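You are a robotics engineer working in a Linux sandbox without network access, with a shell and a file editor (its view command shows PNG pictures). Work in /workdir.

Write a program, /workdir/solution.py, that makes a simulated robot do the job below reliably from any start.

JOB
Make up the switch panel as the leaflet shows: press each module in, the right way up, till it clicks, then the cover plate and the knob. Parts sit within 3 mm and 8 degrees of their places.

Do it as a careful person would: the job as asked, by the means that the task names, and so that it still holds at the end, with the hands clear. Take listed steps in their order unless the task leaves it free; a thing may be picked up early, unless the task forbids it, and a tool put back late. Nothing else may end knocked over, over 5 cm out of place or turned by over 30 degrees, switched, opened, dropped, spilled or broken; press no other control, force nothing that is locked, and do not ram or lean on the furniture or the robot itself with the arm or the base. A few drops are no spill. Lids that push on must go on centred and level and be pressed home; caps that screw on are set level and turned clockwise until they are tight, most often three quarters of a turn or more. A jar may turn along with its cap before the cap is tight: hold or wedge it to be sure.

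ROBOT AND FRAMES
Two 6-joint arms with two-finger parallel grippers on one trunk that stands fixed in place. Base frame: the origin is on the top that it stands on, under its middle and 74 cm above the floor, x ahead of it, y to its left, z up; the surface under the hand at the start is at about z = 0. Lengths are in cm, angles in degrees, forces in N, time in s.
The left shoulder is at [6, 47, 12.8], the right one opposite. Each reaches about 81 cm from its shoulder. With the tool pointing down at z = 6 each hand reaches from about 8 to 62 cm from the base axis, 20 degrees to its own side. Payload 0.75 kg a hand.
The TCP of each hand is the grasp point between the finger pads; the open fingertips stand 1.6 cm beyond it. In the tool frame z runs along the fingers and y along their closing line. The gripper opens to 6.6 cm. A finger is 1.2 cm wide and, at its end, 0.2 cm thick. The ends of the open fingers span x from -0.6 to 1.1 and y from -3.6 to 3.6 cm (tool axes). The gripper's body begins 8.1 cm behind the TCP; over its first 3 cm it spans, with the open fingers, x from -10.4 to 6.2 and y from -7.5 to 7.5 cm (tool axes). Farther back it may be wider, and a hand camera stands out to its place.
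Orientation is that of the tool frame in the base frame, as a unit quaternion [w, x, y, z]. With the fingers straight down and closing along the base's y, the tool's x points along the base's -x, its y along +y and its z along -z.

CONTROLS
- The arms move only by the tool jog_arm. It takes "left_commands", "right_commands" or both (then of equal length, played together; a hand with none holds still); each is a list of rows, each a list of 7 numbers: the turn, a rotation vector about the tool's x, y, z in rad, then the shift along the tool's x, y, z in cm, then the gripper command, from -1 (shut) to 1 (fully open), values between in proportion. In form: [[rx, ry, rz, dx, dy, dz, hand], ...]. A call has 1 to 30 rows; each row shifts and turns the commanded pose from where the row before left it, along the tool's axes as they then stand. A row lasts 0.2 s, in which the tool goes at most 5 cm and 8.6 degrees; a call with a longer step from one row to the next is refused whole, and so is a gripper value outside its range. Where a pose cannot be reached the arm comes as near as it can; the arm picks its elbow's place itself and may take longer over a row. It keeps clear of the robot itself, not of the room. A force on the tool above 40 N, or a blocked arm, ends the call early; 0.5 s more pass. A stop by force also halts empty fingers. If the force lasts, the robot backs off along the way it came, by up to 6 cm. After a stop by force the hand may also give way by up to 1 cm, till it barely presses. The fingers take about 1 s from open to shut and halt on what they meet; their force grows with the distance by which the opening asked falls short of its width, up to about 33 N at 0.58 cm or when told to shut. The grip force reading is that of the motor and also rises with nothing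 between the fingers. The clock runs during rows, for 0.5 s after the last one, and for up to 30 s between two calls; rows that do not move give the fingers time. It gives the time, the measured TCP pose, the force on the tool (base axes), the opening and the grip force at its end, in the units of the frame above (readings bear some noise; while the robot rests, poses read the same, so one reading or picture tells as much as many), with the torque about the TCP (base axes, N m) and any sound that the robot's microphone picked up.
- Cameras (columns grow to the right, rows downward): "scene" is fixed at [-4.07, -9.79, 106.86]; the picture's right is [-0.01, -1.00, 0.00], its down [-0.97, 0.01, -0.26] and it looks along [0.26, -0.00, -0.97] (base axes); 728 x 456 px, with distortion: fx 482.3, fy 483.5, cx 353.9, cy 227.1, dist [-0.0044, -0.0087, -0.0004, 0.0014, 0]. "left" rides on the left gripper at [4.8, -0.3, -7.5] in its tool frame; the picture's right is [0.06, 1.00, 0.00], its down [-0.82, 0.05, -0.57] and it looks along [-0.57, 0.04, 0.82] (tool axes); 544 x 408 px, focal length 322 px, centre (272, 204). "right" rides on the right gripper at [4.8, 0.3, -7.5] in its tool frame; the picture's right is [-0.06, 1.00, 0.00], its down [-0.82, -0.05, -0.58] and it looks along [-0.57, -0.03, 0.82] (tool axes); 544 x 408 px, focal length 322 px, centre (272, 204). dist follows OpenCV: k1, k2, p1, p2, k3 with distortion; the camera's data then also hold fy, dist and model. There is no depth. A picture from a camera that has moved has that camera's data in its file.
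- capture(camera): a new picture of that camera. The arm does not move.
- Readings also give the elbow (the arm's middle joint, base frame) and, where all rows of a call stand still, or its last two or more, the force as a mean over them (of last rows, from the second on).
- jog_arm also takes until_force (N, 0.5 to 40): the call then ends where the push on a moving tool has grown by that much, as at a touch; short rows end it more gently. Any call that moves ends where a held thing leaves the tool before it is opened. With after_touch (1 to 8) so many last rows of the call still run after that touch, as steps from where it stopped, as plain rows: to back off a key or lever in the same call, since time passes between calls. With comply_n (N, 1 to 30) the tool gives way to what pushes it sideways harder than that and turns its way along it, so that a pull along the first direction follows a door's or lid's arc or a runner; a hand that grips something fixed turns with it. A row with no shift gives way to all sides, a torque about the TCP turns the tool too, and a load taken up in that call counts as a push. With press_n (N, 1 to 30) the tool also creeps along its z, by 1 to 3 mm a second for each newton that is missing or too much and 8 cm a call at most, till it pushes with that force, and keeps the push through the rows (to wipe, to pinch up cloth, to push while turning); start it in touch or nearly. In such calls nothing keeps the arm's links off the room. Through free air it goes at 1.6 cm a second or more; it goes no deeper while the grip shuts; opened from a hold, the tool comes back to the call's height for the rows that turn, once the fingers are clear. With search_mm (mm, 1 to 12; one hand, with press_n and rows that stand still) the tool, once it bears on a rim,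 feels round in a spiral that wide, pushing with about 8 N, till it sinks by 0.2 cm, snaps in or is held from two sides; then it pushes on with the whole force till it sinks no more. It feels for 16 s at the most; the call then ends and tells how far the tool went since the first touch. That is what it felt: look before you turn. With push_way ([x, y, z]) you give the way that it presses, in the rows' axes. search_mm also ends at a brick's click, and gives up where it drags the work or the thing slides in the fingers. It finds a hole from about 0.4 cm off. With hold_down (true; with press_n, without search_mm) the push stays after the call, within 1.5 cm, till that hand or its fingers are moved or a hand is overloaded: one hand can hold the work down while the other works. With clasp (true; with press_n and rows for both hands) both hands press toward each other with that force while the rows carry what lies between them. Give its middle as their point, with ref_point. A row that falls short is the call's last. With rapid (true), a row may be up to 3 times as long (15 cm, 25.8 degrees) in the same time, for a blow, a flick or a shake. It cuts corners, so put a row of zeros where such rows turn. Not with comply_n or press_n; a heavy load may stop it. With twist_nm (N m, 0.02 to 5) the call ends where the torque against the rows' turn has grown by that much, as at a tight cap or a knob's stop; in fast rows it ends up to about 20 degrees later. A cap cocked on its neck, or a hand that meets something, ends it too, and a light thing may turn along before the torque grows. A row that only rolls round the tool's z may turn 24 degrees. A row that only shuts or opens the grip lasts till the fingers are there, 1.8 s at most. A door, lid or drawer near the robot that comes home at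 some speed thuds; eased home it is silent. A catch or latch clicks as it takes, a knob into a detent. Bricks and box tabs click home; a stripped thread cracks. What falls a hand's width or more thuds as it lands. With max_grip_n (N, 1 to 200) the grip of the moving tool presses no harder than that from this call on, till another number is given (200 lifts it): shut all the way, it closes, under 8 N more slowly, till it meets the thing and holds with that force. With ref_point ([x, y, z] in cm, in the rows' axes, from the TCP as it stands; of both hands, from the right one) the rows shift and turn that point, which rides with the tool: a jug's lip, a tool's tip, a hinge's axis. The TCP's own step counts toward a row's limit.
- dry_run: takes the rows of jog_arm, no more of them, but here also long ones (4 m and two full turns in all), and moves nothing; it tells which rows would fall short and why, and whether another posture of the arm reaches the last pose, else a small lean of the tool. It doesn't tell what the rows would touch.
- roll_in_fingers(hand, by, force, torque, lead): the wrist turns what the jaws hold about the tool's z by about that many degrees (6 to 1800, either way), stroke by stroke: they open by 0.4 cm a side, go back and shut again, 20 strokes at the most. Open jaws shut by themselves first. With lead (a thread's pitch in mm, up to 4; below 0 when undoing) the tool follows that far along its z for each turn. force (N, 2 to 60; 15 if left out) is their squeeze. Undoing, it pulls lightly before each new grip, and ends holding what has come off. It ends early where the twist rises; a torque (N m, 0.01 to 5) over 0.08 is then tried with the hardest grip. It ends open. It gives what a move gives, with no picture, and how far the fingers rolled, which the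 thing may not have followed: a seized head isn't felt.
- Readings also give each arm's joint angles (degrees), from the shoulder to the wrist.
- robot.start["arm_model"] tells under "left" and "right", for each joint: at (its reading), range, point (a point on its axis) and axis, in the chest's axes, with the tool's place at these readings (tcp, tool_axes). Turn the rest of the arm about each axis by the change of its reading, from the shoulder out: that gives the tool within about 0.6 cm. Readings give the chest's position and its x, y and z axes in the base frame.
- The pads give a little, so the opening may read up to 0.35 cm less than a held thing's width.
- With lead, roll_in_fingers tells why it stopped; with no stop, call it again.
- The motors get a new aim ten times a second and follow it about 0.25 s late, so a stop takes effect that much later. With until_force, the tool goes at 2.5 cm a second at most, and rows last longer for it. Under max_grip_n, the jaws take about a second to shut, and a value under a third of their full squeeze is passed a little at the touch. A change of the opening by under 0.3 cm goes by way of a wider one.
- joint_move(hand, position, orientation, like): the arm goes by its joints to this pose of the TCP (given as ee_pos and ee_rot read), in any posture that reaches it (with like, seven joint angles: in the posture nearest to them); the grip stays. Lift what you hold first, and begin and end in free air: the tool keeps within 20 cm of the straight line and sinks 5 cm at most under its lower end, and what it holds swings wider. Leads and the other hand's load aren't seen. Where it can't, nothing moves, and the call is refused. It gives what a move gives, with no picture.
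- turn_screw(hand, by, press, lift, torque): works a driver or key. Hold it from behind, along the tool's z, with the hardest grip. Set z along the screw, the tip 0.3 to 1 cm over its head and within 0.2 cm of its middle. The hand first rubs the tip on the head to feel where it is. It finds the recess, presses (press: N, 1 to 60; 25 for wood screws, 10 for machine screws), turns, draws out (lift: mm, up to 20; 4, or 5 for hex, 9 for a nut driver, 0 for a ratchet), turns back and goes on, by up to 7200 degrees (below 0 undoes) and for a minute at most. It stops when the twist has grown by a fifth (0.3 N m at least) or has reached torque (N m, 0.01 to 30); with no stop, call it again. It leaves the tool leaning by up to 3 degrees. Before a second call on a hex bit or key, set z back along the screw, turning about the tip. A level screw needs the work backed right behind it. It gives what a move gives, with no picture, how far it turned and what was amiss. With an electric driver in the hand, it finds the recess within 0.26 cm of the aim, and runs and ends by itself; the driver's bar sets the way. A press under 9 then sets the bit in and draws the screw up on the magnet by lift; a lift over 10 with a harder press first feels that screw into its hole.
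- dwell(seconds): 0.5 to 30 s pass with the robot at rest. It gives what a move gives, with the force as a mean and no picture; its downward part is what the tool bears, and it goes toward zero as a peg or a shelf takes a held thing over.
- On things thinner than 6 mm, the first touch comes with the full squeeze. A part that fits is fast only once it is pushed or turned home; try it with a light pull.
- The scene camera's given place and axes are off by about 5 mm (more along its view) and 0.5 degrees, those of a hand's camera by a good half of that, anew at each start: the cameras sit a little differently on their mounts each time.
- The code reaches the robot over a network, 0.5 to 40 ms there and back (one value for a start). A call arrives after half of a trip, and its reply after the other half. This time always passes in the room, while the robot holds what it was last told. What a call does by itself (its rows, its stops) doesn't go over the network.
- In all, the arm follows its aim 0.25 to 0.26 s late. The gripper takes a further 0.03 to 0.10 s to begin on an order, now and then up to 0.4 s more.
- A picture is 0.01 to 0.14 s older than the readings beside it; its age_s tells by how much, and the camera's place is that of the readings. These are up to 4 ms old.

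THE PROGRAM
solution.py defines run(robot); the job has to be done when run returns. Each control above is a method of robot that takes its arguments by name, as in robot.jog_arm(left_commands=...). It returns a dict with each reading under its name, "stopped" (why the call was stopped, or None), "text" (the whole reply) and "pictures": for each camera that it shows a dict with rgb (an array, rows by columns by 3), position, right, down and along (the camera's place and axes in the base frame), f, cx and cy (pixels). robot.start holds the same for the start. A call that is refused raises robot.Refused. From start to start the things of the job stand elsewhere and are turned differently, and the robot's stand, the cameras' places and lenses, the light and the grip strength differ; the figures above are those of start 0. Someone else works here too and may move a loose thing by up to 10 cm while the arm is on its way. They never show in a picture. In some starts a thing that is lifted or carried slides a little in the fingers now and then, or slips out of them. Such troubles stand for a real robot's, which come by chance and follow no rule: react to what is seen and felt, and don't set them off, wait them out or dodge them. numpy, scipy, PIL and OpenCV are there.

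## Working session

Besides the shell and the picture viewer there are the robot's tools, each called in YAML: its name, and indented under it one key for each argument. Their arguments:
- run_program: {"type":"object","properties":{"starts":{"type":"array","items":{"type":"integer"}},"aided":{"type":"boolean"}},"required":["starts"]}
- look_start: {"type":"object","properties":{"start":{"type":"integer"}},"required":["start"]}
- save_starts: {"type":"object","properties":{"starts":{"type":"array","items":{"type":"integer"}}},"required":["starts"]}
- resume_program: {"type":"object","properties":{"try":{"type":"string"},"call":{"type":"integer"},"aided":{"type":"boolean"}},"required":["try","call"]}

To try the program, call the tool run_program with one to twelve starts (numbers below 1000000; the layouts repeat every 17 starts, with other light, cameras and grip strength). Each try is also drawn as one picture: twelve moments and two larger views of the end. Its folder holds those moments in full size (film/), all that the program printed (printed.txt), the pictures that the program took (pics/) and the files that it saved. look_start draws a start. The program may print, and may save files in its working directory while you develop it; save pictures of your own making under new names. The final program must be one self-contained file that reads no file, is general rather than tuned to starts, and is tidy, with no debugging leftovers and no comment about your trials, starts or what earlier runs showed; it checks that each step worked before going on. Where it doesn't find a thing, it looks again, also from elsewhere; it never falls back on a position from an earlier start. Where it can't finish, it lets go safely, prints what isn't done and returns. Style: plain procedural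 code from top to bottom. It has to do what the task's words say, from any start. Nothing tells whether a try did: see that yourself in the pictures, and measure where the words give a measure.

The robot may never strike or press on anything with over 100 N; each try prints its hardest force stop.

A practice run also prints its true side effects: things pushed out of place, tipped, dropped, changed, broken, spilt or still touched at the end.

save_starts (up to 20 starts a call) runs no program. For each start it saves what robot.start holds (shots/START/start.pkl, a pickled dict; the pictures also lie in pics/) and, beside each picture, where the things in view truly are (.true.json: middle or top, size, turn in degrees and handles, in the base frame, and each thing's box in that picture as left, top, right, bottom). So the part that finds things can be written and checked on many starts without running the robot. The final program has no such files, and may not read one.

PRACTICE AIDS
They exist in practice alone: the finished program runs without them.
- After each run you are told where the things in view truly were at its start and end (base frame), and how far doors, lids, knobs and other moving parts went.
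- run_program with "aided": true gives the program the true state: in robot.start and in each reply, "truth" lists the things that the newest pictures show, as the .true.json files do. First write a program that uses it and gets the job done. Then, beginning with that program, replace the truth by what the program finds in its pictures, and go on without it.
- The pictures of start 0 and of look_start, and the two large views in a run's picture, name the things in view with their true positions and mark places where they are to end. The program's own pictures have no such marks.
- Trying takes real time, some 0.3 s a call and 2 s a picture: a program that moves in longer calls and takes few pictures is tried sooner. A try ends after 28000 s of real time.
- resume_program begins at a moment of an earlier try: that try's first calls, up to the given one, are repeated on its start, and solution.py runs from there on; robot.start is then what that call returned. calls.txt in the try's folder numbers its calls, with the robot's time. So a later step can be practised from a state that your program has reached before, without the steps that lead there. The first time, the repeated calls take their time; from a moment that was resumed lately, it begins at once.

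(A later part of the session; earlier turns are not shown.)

View /workdir/v/a.png

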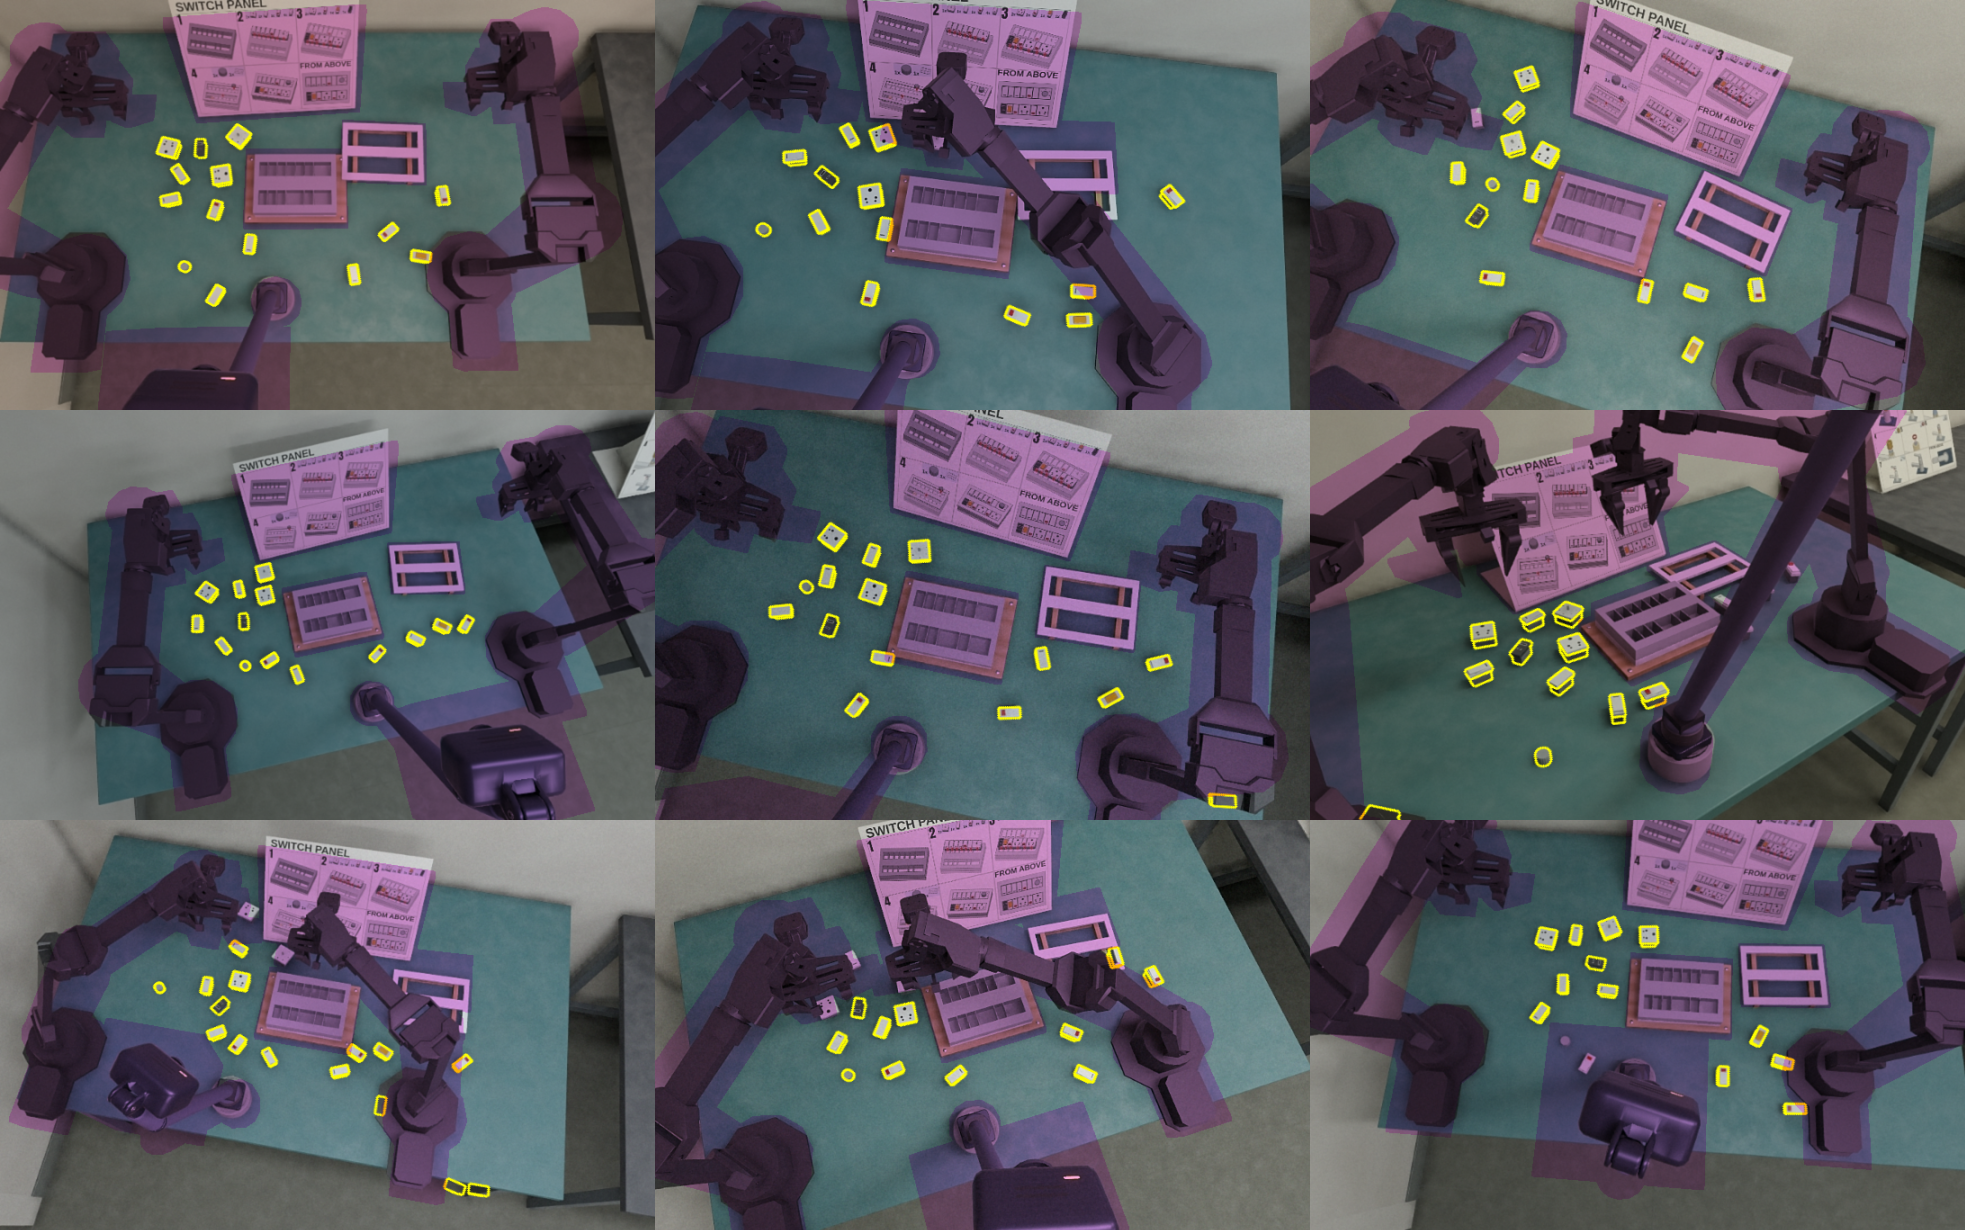

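```bash
cd /workdir && ls && wc -l src/*.py && cat src/a_base.py src/b_parts.py src/c_vision.py
```

```text
__pycache__
build.sh
core1.py
dev.py
exp.py
faces.pkl
fits4.pkl
harness.py
kin0.py
mos.py
p007.pkl
pan.pkl
pics
plot.py
runs
shots
solution.py
src
start0
t1.py
t10.py
t11.py
t12.py
t13.py
t14.py
t15.py
t16.py
t17.py
t18.py
t2.py
t3.py
t4.py
t5.py
t6.py
t7.py
t8.py
t9.py
v
vis0.py
   60 src/a_base.py
   83 src/b_parts.py
  395 src/c_vision.py
  143 src/d_arm.py
  126 src/e_room.py
  158 src/f_look.py
  274 src/g_job.py
 1239 total
"""Make up the switch panel: press in the thirteen modules, then the cover plate and the knob.

Lengths are in cm and angles in degrees. A pose is a 4 x 4 matrix. The frame of a part has its origin
under the part's middle, y toward the top of the leaflet and z out of its face.
"""
import itertools

import cv2
import numpy as np
from scipy.optimize import least_squares
from scipy.spatial import ConvexHull
from scipy.spatial.transform import Rotation

# ---------------------------------------------------------------- poses


def pose(turn=(0, 0, 0), shift=(0, 0, 0)):
    """Pose from a rotation vector in degrees and a shift."""
    result = np.eye(4)
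    result[:3, :3] = cv2.Rodrigues(np.radians(np.asarray(turn, float)))[0]
    result[:3, 3] = shift
    return result


def moved(x=0.0, y=0.0, z=0.0):
    return pose(shift=(x, y, z))


def turned(x=0.0, y=0.0, z=0.0):
    return pose(turn=(x, y, z))


def inverse(a):
    result = np.eye(4)
    result[:3, :3] = a[:3, :3].T
    result[:3, 3] = -a[:3, :3].T @ a[:3, 3]
    return result


def carry(a, points):
    return np.asarray(points, float) @ a[:3, :3].T + a[:3, 3]


def six(a):
    """Rotation vector in degrees and shift of a pose."""
    return np.r_[Rotation.from_matrix(a[:3, :3]).as_rotvec(degrees=True), a[:3, 3]]


def gap(a, b):
    """Turn and shift from b to a along the outer axes."""
    return np.r_[six(a @ inverse(b))[:3], a[:3, 3] - b[:3, 3]]


def heading(a):
    return np.degrees(np.arctan2(a[1, 0], a[0, 0]))


def norm(vector):
    return float(np.linalg.norm(vector))


# ---------------------------------------------------------------- the parts, as lists of convex solids

PITCH = 2.25
ROW_Y = 3.65
FRAME_TOP = 5.15
FRAME_HALF = (10.08, 7.475)
BODY_HEIGHT = 2.2
FACE_HEIGHT = 3.05
LEAFLET_ROWS = (("plain", "plain", "plain", "plain", "red", "blank", "regulator"),
                ("charger", "amber", "red", "socket", "red", "socket"))
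WIDE = ("socket", "regulator")
SHADE = {"white": 1.0, "grey": 0.7, "knob": 0.55, "rim": 0.75, "amber": 0.6, "red": 0.4, "slot": 0.4,
         "dark": 0.3, "mark": 0.25, None: 0.5}
TINT = {"white": (1, 1, 1), "knob": (0.72, 0.72, 0.72), "rim": (0.9, 0.9, 0.9), "amber": (0.95, 0.62, 0.22),
        "red": (0.8, 0.25, 0.27), "dark": (0.36, 0.36, 0.36), "mark": (0.28, 0.28, 0.28)}


def slab(half_x, half_y, z, x=0.0, y=0.0, slope=0.0):
    corners = np.array([(-1, -1), (1, -1), (1, 1), (-1, 1)]) * (half_x, half_y) + (x, y)
    return np.c_[corners, z + slope * corners[:, 1]]


def disc(radius, z, x=0.0, y=0.0, count=16):
    angles = np.arange(count) * 2 * np.pi / count
    return np.c_[x + radius * np.cos(angles), y + radius * np.sin(angles), np.full(count, z)]


def half_width(kind):
    return PITCH * (1 if kind in WIDE else 0.5)


def module_solids(kind):
    half, top = half_width(kind), FACE_HEIGHT
    body = np.vstack([slab(half - 0.325, 1.6, 0), slab(half - 0.125, 1.8, 0.25), slab(half - 0.125, 1.8, BODY_HEIGHT)])
    plate = np.vstack([slab(half - 0.09, 2.18, BODY_HEIGHT), slab(half - 0.025, 2.245, BODY_HEIGHT + 0.07),
                       slab(half - 0.025, 2.245, top - 0.07), slab(half - 0.09, 2.18, top)])
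    solids = [(body, "dark"), (plate, "dark" if kind == "charger" else "white")]
    if kind in ("plain", "red"):
        solids.append((np.vstack([slab(0.9, 1.95, top), slab(0.9, 1.95, top + 0.27, slope=0.095)]), "white"))
    if kind == "plain":
        solids.append((slab(0.5, 0.12, top + 0.28, y=-1.53, slope=0.095), "mark"))
    if kind == "red":
        solids.append((np.vstack([slab(0.55, 0.38, top + 0.15, y=-1.27), slab(0.55, 0.38, top + 0.5, y=-1.27)]), "red"))
    if kind == "amber":
        solids.append((np.vstack([slab(0.75, 1.3, top), slab(0.68, 1.23, top + 0.4)]), "amber"))
    if kind == "charger":
        for y, half_x, half_y in ((0.97, 0.73, 0.3), (-0.55, 0.48, 0.19)):
            solids += [(slab(half_x, half_y, top, y=y), "rim"), (slab(half_x - 0.12, half_y - 0.11, top, y=y), "mark")]
    if kind == "socket":
        for x, y, radius in ((0, 1.25, 0.42), (-1.07, -0.62, 0.3), (1.07, -0.62, 0.3), (-0.89, -1.37, 0.24),
                             (0.89, -1.37, 0.24)):
            solids.append((disc(radius, top, x, y), "mark"))
    if kind == "regulator":
        for step, angle in enumerate(np.radians([200, 145, 90, 35, -20])):
            solids.append((disc(0.07 + 0.033 * step, top, 1.8 * np.cos(angle), 1.8 * np.sin(angle), 8), "mark"))
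        solids.append((np.vstack([disc(0.3, top), disc(0.3, top + 1.1)]), "knob"))
    return solids


def cover_solids():
    bars = [(10.4, 1.35, 0, 0), (10.4, 0.925, 0, 6.875), (10.4, 0.925, 0, -6.875), (0.675, 7.8, 9.725, 0),
            (0.675, 7.8, -9.725, 0)]
    return [(np.vstack([slab(a, b, 0, x, y), slab(a, b, 0.8, x, y)]), "white") for a, b, x, y in bars]


def leaflet_slots():
    """Kind and place on the frame's top of each module, in the leaflet's order."""
    slots = []
    for row, y in zip(LEAFLET_ROWS, (ROW_Y, -ROW_Y)):
        x = -4 * PITCH
        for kind in row:
            slots.append({"kind": kind, "x": x + half_width(kind), "y": y})
            x += 2 * half_width(kind)
    return slots


SOLIDS = {kind: module_solids(kind) for row in LEAFLET_ROWS for kind in row}
SOLIDS["knob"] = [(np.vstack([disc(1.18, 0, count=20), disc(1.18, 1.6, count=20)]), "knob")]
SOLIDS["cover"] = cover_solids()
SOLIDS["frame"] = [(slab(*FRAME_HALF, 0), "grey")] + [
    (slab(half_width(slot["kind"]) - 0.063, 1.868, 0, slot["x"], slot["y"]), "slot") for slot in leaflet_slots()]


# ---------------------------------------------------------------- pictures


def given_place(picture):
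    left, _, right = np.linalg.svd(np.stack([picture["right"], picture["down"], picture["along"]], 1))
    place = moved(*picture["position"])
    place[:3, :3] = left @ right
    return place


def pixels(view, points):
    """Where points given in the camera's frame show in its picture."""
    depth = np.maximum(points[..., 2], 0.3)
    x, y = points[..., 0] / depth, points[..., 1] / depth
    if "dist" in view:
        k1, k2, p1, p2, k3 = view["dist"]
        r = np.minimum(x * x + y * y, 2.0)
        gain = 1 + r * (k1 + r * (k2 + r * k3))
        x, y = x * gain + 2 * p1 * x * y + p2 * (r + 2 * x * x), y * gain + p1 * (r + 2 * y * y) + 2 * p2 * x * y
    return np.stack([view["f"] * x + view["cx"] - 0.5, view.get("fy", view["f"]) * y + view["cy"] - 0.5], -1)


def world_pixels(view, points):
    return pixels(view, carry(inverse(view["place"]), points))


def sample(image, at):
    return cv2.remap(image, at[..., 0].astype(np.float32), at[..., 1].astype(np.float32), cv2.INTER_LINEAR)


def fill_hull(image, at, value):
    hull = cv2.convexHull(np.clip(at, -4000, 4000).astype(np.float32))
    cv2.fillConvexPoly(image, np.round(hull * 8).astype(np.int32), value, cv2.LINE_8, 3)


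def soft_step(value, width):
    return 0.5 + 0.5 * np.tanh(value / (2 * width))


def make_view(picture, place):
    """A picture with its camera's place and, for each pixel, its likeness to table, light, dark and warm."""
    view = {key: picture[key] for key in ("f", "fy", "cx", "cy", "dist") if key in picture}
    rgb = np.asarray(picture["rgb"], np.float32)
    smooth = cv2.GaussianBlur(rgb, (0, 0), 0.9) + 4
    teal = np.log((smooth[..., 1] + smooth[..., 2]) / (2 * smooth[..., 0]))
    light = np.log(smooth[..., 1])
    lit = smooth[..., 1] > 45
    table = lit & (abs(teal - np.percentile(teal[lit], 95)) < 0.1)
    teal -= np.median(teal[table])
    light -= np.median(light[table])
    is_table, is_warm, is_light = soft_step(teal + 0.14, 0.025), soft_step(-teal - 0.55, 0.05), soft_step(light + 0.12, 0.07)
    neutral = (1 - is_table) * (1 - is_warm)
    view.update(place=place, rgb=rgb, free=np.ones(rgb.shape[:2], np.float32),
                smooth=cv2.GaussianBlur(rgb, (0, 0), 0.7),
                classes=np.dstack([is_table, neutral * is_light, neutral * (1 - is_light), is_warm]).astype(np.float32))
    return view


def blocked(view, hulls, margin=3):
    """The view's map of usable pixels, less the given convex bodies of the world."""
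    free = np.ones_like(view["free"])
    for points in hulls:
        local = carry(inverse(view["place"]), points)
        ahead, behind = local[local[:, 2] > 2, None], local[None, local[:, 2] <= 2]
        cuts = ahead + (behind - ahead) * (ahead[..., 2:] - 2) / (ahead[..., 2:] - behind[..., 2:])
        if len(ahead):
            fill_hull(free, pixels(view, np.vstack([ahead[:, 0], cuts.reshape(-1, 3)])), 0)
    return cv2.erode(free, np.ones((2 * margin + 1, 2 * margin + 1))) * view["free"]


def layers(solids, local):
    """Solids from the farthest to the nearest, for a part posed in the camera's frame."""
    above = inverse(local)[2, 3] > max(points[:, 2].max() for points, _ in solids[:2])
    return solids if above else solids[::-1]


def inside(polygon, at):
    sides = np.roll(polygon, -1, 0) - polygon
    offsets = at[:, None] - polygon[None]
    return (sides[:, 0] * offsets[..., 1] - sides[:, 1] * offsets[..., 0] >= 0).all(1)


def outline(view, solids, local, free):
    """Points on a part's visible outlines and their normals in the picture, which point to the lighter side.

    Also tells for each point how much an edge counts that gets darker that way instead.
    """
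    drawn = []
    for points, paint in layers(solids, local):
        at = pixels(view, carry(local, points))
        order = cv2.convexHull(at.astype(np.float32), returnPoints=False).ravel()
        drawn.append((points[order], at[order], paint))
    corners, owners = np.vstack([d[0] for d in drawn]), np.repeat(range(len(drawn)), [len(d[0]) for d in drawn])
    sides = np.vstack([np.roll(d[0], -1, 0) - d[0] for d in drawn])
    spans = np.vstack([np.roll(d[1], -1, 0) - d[1] for d in drawn])
    lengths = np.linalg.norm(spans, axis=1)
    counts = np.clip(lengths / np.clip(lengths.sum() / 150, 2, 6), 1, 60).astype(int) * (lengths >= 1)
    side = np.repeat(range(len(counts)), counts)
    shares = (np.arange(len(side)) - np.repeat(np.cumsum(counts) - counts, counts) + 0.5) / counts[side]
    points, owners = corners[side] + shares[:, None] * sides[side], owners[side]
    normals = spans[side, ::-1] * (1, -1) / lengths[side, None]
    in_camera = carry(local, points)
    at = pixels(view, in_camera)
    shades = np.array([SHADE[paint] for _, _, paint in drawn] + [SHADE[None]])
    within, beyond = np.full(len(at), -1), np.full(len(at), -1)
    for index, (_, polygon, _) in enumerate(drawn):
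        if len(polygon) > 2:
            within[inside(polygon, at - 0.3 * normals)] = index
            beyond[inside(polygon, at + 0.6 * normals)] = index
    step = shades[beyond] - shades[owners]
    keep = (within <= owners) & (step != 0) & (in_camera[:, 2] > 1)
    if len(at):
        keep &= sample(free, at[None])[0] > 0.99
    doubt = np.where(beyond >= 0, 0, np.where(abs(step) < 0.1, 1, 0.5))
    return points[keep], normals[keep] * np.sign(step[keep, None]), doubt[keep]


def nearest_edges(view, at, normals, doubt, reach):
    """Offset along each normal to the best edge nearby, and whether there is one."""
    steps = np.arange(-reach - 1.5, reach + 1.6, 0.5)
    across = np.stack([-normals[:, 1], normals[:, 0]], 1)
    line = at[:, None] + steps[None, :, None] * normals[:, None]
    profile = sum(sample(view["smooth"], line + side * across[:, None]) for side in (-1.5, 0, 1.5)) / 3
    rise = np.linalg.norm(profile[:, 2:] ** 2 - profile[:, :-2] ** 2, axis=2)
    change = np.log((profile[:, 2:] + 20) / (profile[:, :-2] + 20))
    contrast = np.sqrt(np.mean(change ** 2, 2))
    trust = np.where(change.sum(2) > 0, 1, doubt[:, None])
    steps = steps[1:-1]
    peaks = (rise[:, 1:-1] >= rise[:, :-2]) & (rise[:, 1:-1] >= rise[:, 2:])
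    merit = peaks * np.sqrt(np.minimum(contrast, 0.25) * trust)[:, 1:-1] * np.exp(-0.5 * (steps[1:-1] / reach) ** 2)
    rows, best = np.arange(len(at)), merit.argmax(1) + 1
    before, peak, after = rise[rows, best - 1], rise[rows, best], rise[rows, best + 1]
    offsets = steps[best] + 0.25 * np.clip((before - after) / np.minimum(before - 2 * peak + after, -1e-6), -1, 1)
    return offsets, (merit.max(1) > 0) & (contrast[rows, best] > 0.028)


def best_shift(view, solids, starts, free, reach):
    """Of the given poses, each slid about in the picture by up to reach pixels, the one that lies best on edges."""
    smooth = cv2.GaussianBlur(np.log(view["smooth"][..., :2].mean(2) + 20), (0, 0), 1.6)
    slope = np.dstack([cv2.Sobel(smooth, cv2.CV_32F, 1, 0), cv2.Sobel(smooth, cv2.CV_32F, 0, 1)]) / 8
    slope *= (free / (np.linalg.norm(slope, axis=2) + 0.015))[..., None]
    half = reach // 2
    slope = np.pad(slope[::2, ::2], ((half + 1, half + 1), (half + 1, half + 1), (0, 0)))
    best_score, best = -np.inf, starts[0]
    for start in starts:
        local = inverse(view["place"]) @ start
        points, normals, doubt = outline(view, solids, local, np.ones_like(free))
        score = np.zeros((2 * half + 1, 2 * half + 1))
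        for (u, v), normal, weight in zip(np.round(pixels(view, carry(local, points)) / 2).astype(int) + 1, normals, doubt):
            rise = slope[v:v + 2 * half + 1, u:u + 2 * half + 1] @ normal
            score += np.maximum(rise, -weight * rise)
        score /= np.sqrt(len(points) + 1)
        if score.max() > best_score:
            v, u = np.unravel_index(score.argmax(), score.shape)
            turn = np.degrees(np.array([(half - v) * 1.86, (u - half) * 1.8, 0]) / view["f"])
            best_score, best = score.max(), view["place"] @ pose(turn) @ local
    return best


def fit_edges(view, solids, expected, pivot, slack, free, start=None, reaches=(6, 4, 3, 2, 2)):
    """Pose of a part that lays its outlines on the picture's edges, and the share of outline that found an edge.

    The part may turn and shift from its expected pose by about slack, along the axes of the pose pivot.
    """
    to_camera, on_pivot = inverse(view["place"]) @ pivot, inverse(pivot) @ expected
    values = np.zeros(6) if start is None else six(inverse(pivot) @ start @ inverse(on_pivot))
    prior, share = np.diag(1 / np.asarray(slack, float) ** 2), 0.0

    def local(v):
        return to_camera @ pose(v[:3], v[3:]) @ on_pivot

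    for reach in reaches:
        points, normals, doubt = outline(view, solids, local(values), free)
        if len(points) < 12:
            return expected, 0.0
        at = pixels(view, carry(local(values), points))
        offsets, found = nearest_edges(view, at, normals, doubt, reach)
        targets = at + offsets[:, None] * normals
        slopes = np.stack([((pixels(view, carry(local(values + step), points)) - at) * normals).sum(1) * 1e3
                           for step in np.eye(6) * 1e-3], 1)
        for _ in range(4):
            miss = ((targets - pixels(view, carry(local(values), points))) * normals).sum(1)
            weights = found / (1 + (miss / (0.25 * reach)) ** 2) / (0.5 * reach) ** 2
            values = values + np.linalg.solve(slopes.T @ (slopes * weights[:, None]) + prior,
                                              slopes.T @ (weights * miss) - prior @ values)
        share = float(np.mean(found & (abs(miss) < 1.2)))
    return view["place"] @ local(values), share


def close_up(view, centre, scale, size):
    """A made-up camera at the view's place that looks straight at a point, with the map of its pixels."""
    eye = view["place"][:3, 3]
    along = (centre - eye) / norm(centre - eye)
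    right = np.cross(view["place"][:3, 1], along)
    right /= norm(right)
    place = moved(*eye)
    place[:3, :3] = np.stack([right, np.cross(along, right), along], 1)
    camera = {"place": place, "f": scale * norm(centre - eye), "cx": size / 2, "cy": size / 2}
    u, v = np.meshgrid(*2 * [(np.arange(size) + 0.5 - size / 2) / camera["f"]])
    return camera, world_pixels(view, carry(place, 50 * np.dstack([u, v, np.ones_like(u)])))


def paint_part(camera, solids, place, image, colours):
    local = inverse(camera["place"]) @ place
    for points, paint in layers(solids, local):
        fill_hull(image, pixels(camera, carry(local, points)), colours[paint])
    return image


# ---------------------------------------------------------------- finding the loose parts

MATCH = {"white": (-1, 1, -0.4, 0.8), "dark": (-0.5, -0.8, 0.8, -0.8), "knob": (-1, 1, 0.4, -1)}
HALO = (0, -1, -0.35, -0.3)
LYING = {"plain": (turned(y=87), turned(x=77), turned(x=180)),
         "blank": (turned(y=87), turned(x=77), turned(x=180)),
         "socket": (turned(y=87), turned(x=77), turned(x=180)),
         "charger": (turned(y=87), turned(x=77), turned(x=180)),
         "knob": (turned(x=90),)}
FAMILY = {"blank": ("blank", "plain", "red", "amber"), "socket": WIDE, "charger": ("charger",), "knob": ("knob",)}


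def middle(kind):
    return np.array([0, 0, 0.8 if kind == "knob" else 1.7])


def resting(kind, attitude, x, y, floor=0.0):
    """Pose of a part in this attitude that rests on the floor with its middle over x, y."""
    place = attitude @ moved(*-middle(kind))
    lowest = min(carry(place, points)[:, 2].min() for points, _ in SOLIDS[kind][:2])
    return moved(x, y, floor - lowest) @ place


def match_shape(view, free, x, y, attitudes, floor=0.0):
    """The shape and pose, out of the given (shape, attitude) pairs, that explain most of the picture near x, y."""
    scale, size, slide = 6, 84, 13
    camera, lookup = close_up(view, np.array([x, y, floor + 1.7]), scale, size)
    seen = sample(free, lookup)
    classes = sample(view["classes"], lookup) * seen[..., None]
    best = None
    for shape, attitude in attitudes:
        place = resting(shape, attitude, x, y, floor)
        weights = paint_part(camera, SOLIDS[shape][:2], place, np.zeros((size, size, 4), np.float32), MATCH)
        body = (weights[..., 0] < 0).astype(np.uint8)
        weights[cv2.dilate(body, np.ones((7, 7))) > cv2.dilate(body, np.ones((3, 3)))] = HALO
        inner = np.s_[slide:-slide, slide:-slide]
        scores = cv2.matchTemplate(classes, weights[inner], cv2.TM_CCORR)
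        if best is None or scores.max() > best[0]:
            v, u = np.unravel_index(scores.argmax(), scores.shape)
            ideal = weights[inner].max(2)
            shown = float((ideal * seen[v:v + len(ideal), u:u + len(ideal)]).sum())
            best = (float(scores.max()), shape, place, u - slide, v - slide, shown, shown / float(ideal.sum()))
    score, shape, place, u, v, shown, share = best
    centre, eye = carry(place, middle(shape)), camera["place"][:3, 3]
    ray = centre - eye + camera["place"][:3, :3] @ (u / scale, v / scale, 0)
    shift = eye + ray * (centre[2] - eye[2]) / ray[2] - centre
    return {"kind": shape, "place": moved(*shift) @ place, "score": score / scale ** 2,
            "match": score / max(shown, 1.0), "shown": share}


def read_face(view, free, shape, place):
    """Kind of module and way up that best explain the marks on a face, and how clearly they do."""
    scale, size = 16, 112
    centre = carry(place, (0, 0, FACE_HEIGHT))
    camera, lookup = close_up(view, centre, scale, size)
    pixel = scale * norm(centre - view["place"][:3, 3]) / view["f"]
    blur = np.hypot(1.0, 0.9 * pixel)
    seen = np.log(cv2.GaussianBlur(sample(view["rgb"], lookup), (0, 0), 1.0) + 8)
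    border = 0.2 + 0.8 * pixel / scale
    face = np.zeros((size, size), np.float32)
    fill_hull(face, world_pixels(camera, carry(place, slab(half_width(shape) - border, 2.25 - border, FACE_HEIGHT + 0.1))), 1)
    v, u = np.nonzero(face * sample(free, lookup) > 0.99)
    if len(u) < 60:
        return shape, place, 0.0
    u0, v0 = (u - size / 2) / size, (v - size / 2) / size
    trend = np.linalg.qr(np.stack([np.ones(len(u)), u0, v0, u0 * u0, u0 * v0, v0 * v0], 1))[0]

    def detail(values):
        level = values.mean(1, keepdims=True)
        colour = values - level
        return np.c_[level - trend @ (trend.T @ level), colour - colour.mean(0)].ravel()

    seen = detail(seen[v, u])
    costs = []
    for kind, yaw in itertools.product(FAMILY[shape], (0, 90, 180, 270)):
        if yaw in (90, 270) and kind not in WIDE or yaw == 180 and kind in ("blank", "amber"):
            continue
        drawn = np.full((size, size, 3), TINT[SOLIDS[kind][1][1]], np.float32)
        paint_part(camera, SOLIDS[kind][1:], place @ turned(z=yaw), drawn, TINT)
        drawn = detail(np.log(cv2.GaussianBlur(drawn, (0, 0), blur) + 0.04)[v, u])
        gain = np.clip(drawn @ seen / (drawn @ drawn + 1e-9), 0.55, 1.3)
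        costs.append((float(np.sum((seen - gain * drawn) ** 2)), kind, yaw))
    costs.sort()
    return costs[0][1], place @ turned(z=costs[0][2]), costs[1][0] / costs[0][0] - 1


def refine_part(view, free, part, lying=False):
    centre = moved(*carry(part["place"], middle(part["kind"])))
    tilt = 8 if lying else 0.4
    place, share = fit_edges(view, SOLIDS[part["kind"]], part["place"], centre, (tilt, tilt, 10, 0.5, 0.5, 0.15), free,
                                reaches=view["reaches"])
    part.update(place=place, edges=share)


def examine(view, free, x, y):
    """The part near x, y, as it stands or lies, or None."""
    upright = [(shape, turned(z=yaw)) for shape, span in (("blank", 180), ("socket", 90), ("charger", 180), ("knob", 1))
               for yaw in range(0, span, 10)]
    part = match_shape(view, free, x, y, upright)
    if part["match"] < 0.3 or part["shown"] < 0.45:
        return None
    part["range"] = norm(part["place"][:3, 3] - view["place"][:3, 3]) / view["f"]
    view["reaches"] = [max(2, r * min(1, 0.045 / part["range"])) for r in (8, 5, 3, 2)]
    refine_part(view, free, part)
    part["clear"] = 1.0
    if part["kind"] != "knob":
        shape = part["kind"]
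        part["kind"], part["place"], part["clear"] = read_face(view, free, shape, part["place"])
        refine_part(view, free, part)
    return part if part["edges"] > 0.52 else None


def table_grid(step, z):
    x, y = np.meshgrid(np.arange(-10, 64, step), np.arange(-64, 64, step))
    return np.dstack([x, y, np.full(x.shape, z)])


def find_parts(view, free):
    """All loose parts that a picture shows."""
    grid = table_grid(0.25, 2.2)
    local = carry(inverse(view["place"]), grid)
    stuff = sample((view["classes"][..., 1:] * (1, 0.7, 1)).sum(2).astype(np.float32) * free, pixels(view, local))
    stuff *= (local[..., 2] > 1) & (np.linalg.norm(local, axis=2) < 0.35 * view["f"] if "dist" in view else np.linalg.norm(local, axis=2) < 48)
    heap = cv2.GaussianBlur(stuff, (0, 0), 4)
    peaks = (heap == cv2.dilate(heap, np.ones((17, 17)))) & (heap > 0.2) & (cv2.blur(stuff, (41, 41)) < 0.6)
    parts = [examine(view, free, x, y) for x, y, _ in grid[peaks]]
    kept = []
    for part in sorted(filter(None, parts), key=lambda p: -p["score"]):
        if all(norm((part["place"] - other["place"])[:2, 3]) > 2.5 for other in kept):
            kept.append(part)
    return kept


# ---------------------------------------------------------------- finding the frame, the cover plate and the leaflet


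def match_plate(view, free, z, weigh):
    """Place on a level plane where a plate's template, turned to face the robot roughly, matches best."""
    step = 0.4
    grid = table_grid(step, z)
    classes = sample(view["classes"] * free[..., None], world_pixels(view, grid))
    x, y = np.meshgrid(*2 * [np.arange(-38, 39) * step])
    best = (-np.inf, None)
    for yaw in range(-141, -38, 3):
        local = carry(turned(z=-yaw), np.dstack([x, y, 0 * x]))
        weights = weigh(abs(local[..., 0]), abs(local[..., 1])).astype(np.float32)
        scores = cv2.matchTemplate(classes, weights, cv2.TM_CCORR) / weights.max(2).sum()
        if scores.max() > best[0]:
            row, column = np.unravel_index(scores.argmax(), scores.shape)
            best = (float(scores.max()), moved(*grid[row + 38, column + 38]) @ turned(z=yaw))
    return best


def frame_weights(x, y):
    top = (x < FRAME_HALF[0]) & (y < FRAME_HALF[1])
    slots = (x < 9) & (abs(y - ROW_Y) < 1.9)
    around = ~top & (x < FRAME_HALF[0] + 2) & (y < FRAME_HALF[1] + 2)
    return (np.multiply.outer(top & ~slots, (-1, 1, 0, -1)) + np.multiply.outer(slots, (-1.5, 0.3, 0.6, -1))
            + np.multiply.outer(around, (0.5, -1, -0.3, 1)))


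def cover_weights(x, y):
    whole = (x < 10.4) & (y < 7.8)
    windows = (x < 9.05) & (abs(y - ROW_Y) < 2.3)
    around = ~whole & (x < 11.6) & (y < 9)
    return np.multiply.outer(whole & ~windows, (-1, 1, -1, -1)) + np.multiply.outer(windows | around, (0.5, -1, 0, 0.5))


def find_leaflet(view, free, frame):
    """Pose of the middle of the leaflet's front foot."""
    face = [(x, 0.364 * z, z) for x in np.arange(-20.25, 21, 1.5) for z in (0.8, 3)]
    face += [(x, 0.364 * z, z) for x in (-20.2, 20.2) for z in np.arange(1, 12.0)]
    around = [(x, -1.0, 0) for x in np.arange(-20.25, 21, 1.5)]
    around += [(x, 0.364 * z, z) for x in (-21.8, 21.8) for z in np.arange(1, 8.0)]
    offsets = np.stack(np.meshgrid(np.arange(-16, 16, 0.6), np.arange(-25, 25, 0.6), [0.0]), -1).reshape(-1, 1, 3)
    offsets = offsets + (frame[0, 3] + 24, frame[1, 3], 0)
    light = (view["classes"][..., 1] - view["classes"][..., 0]) * free
    best = (-np.inf, None)
    for yaw in range(-120, -59, 2):
        values = sample(light, world_pixels(view, offsets + carry(turned(z=yaw), face + around)))
        scores = (values[:, :len(face)].mean(1) - values[:, len(face):].mean(1)) / 2
        if scores.max() > best[0]:
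            best = (float(scores.max()), moved(*offsets[scores.argmax(), 0]) @ turned(z=yaw))
    return best
```

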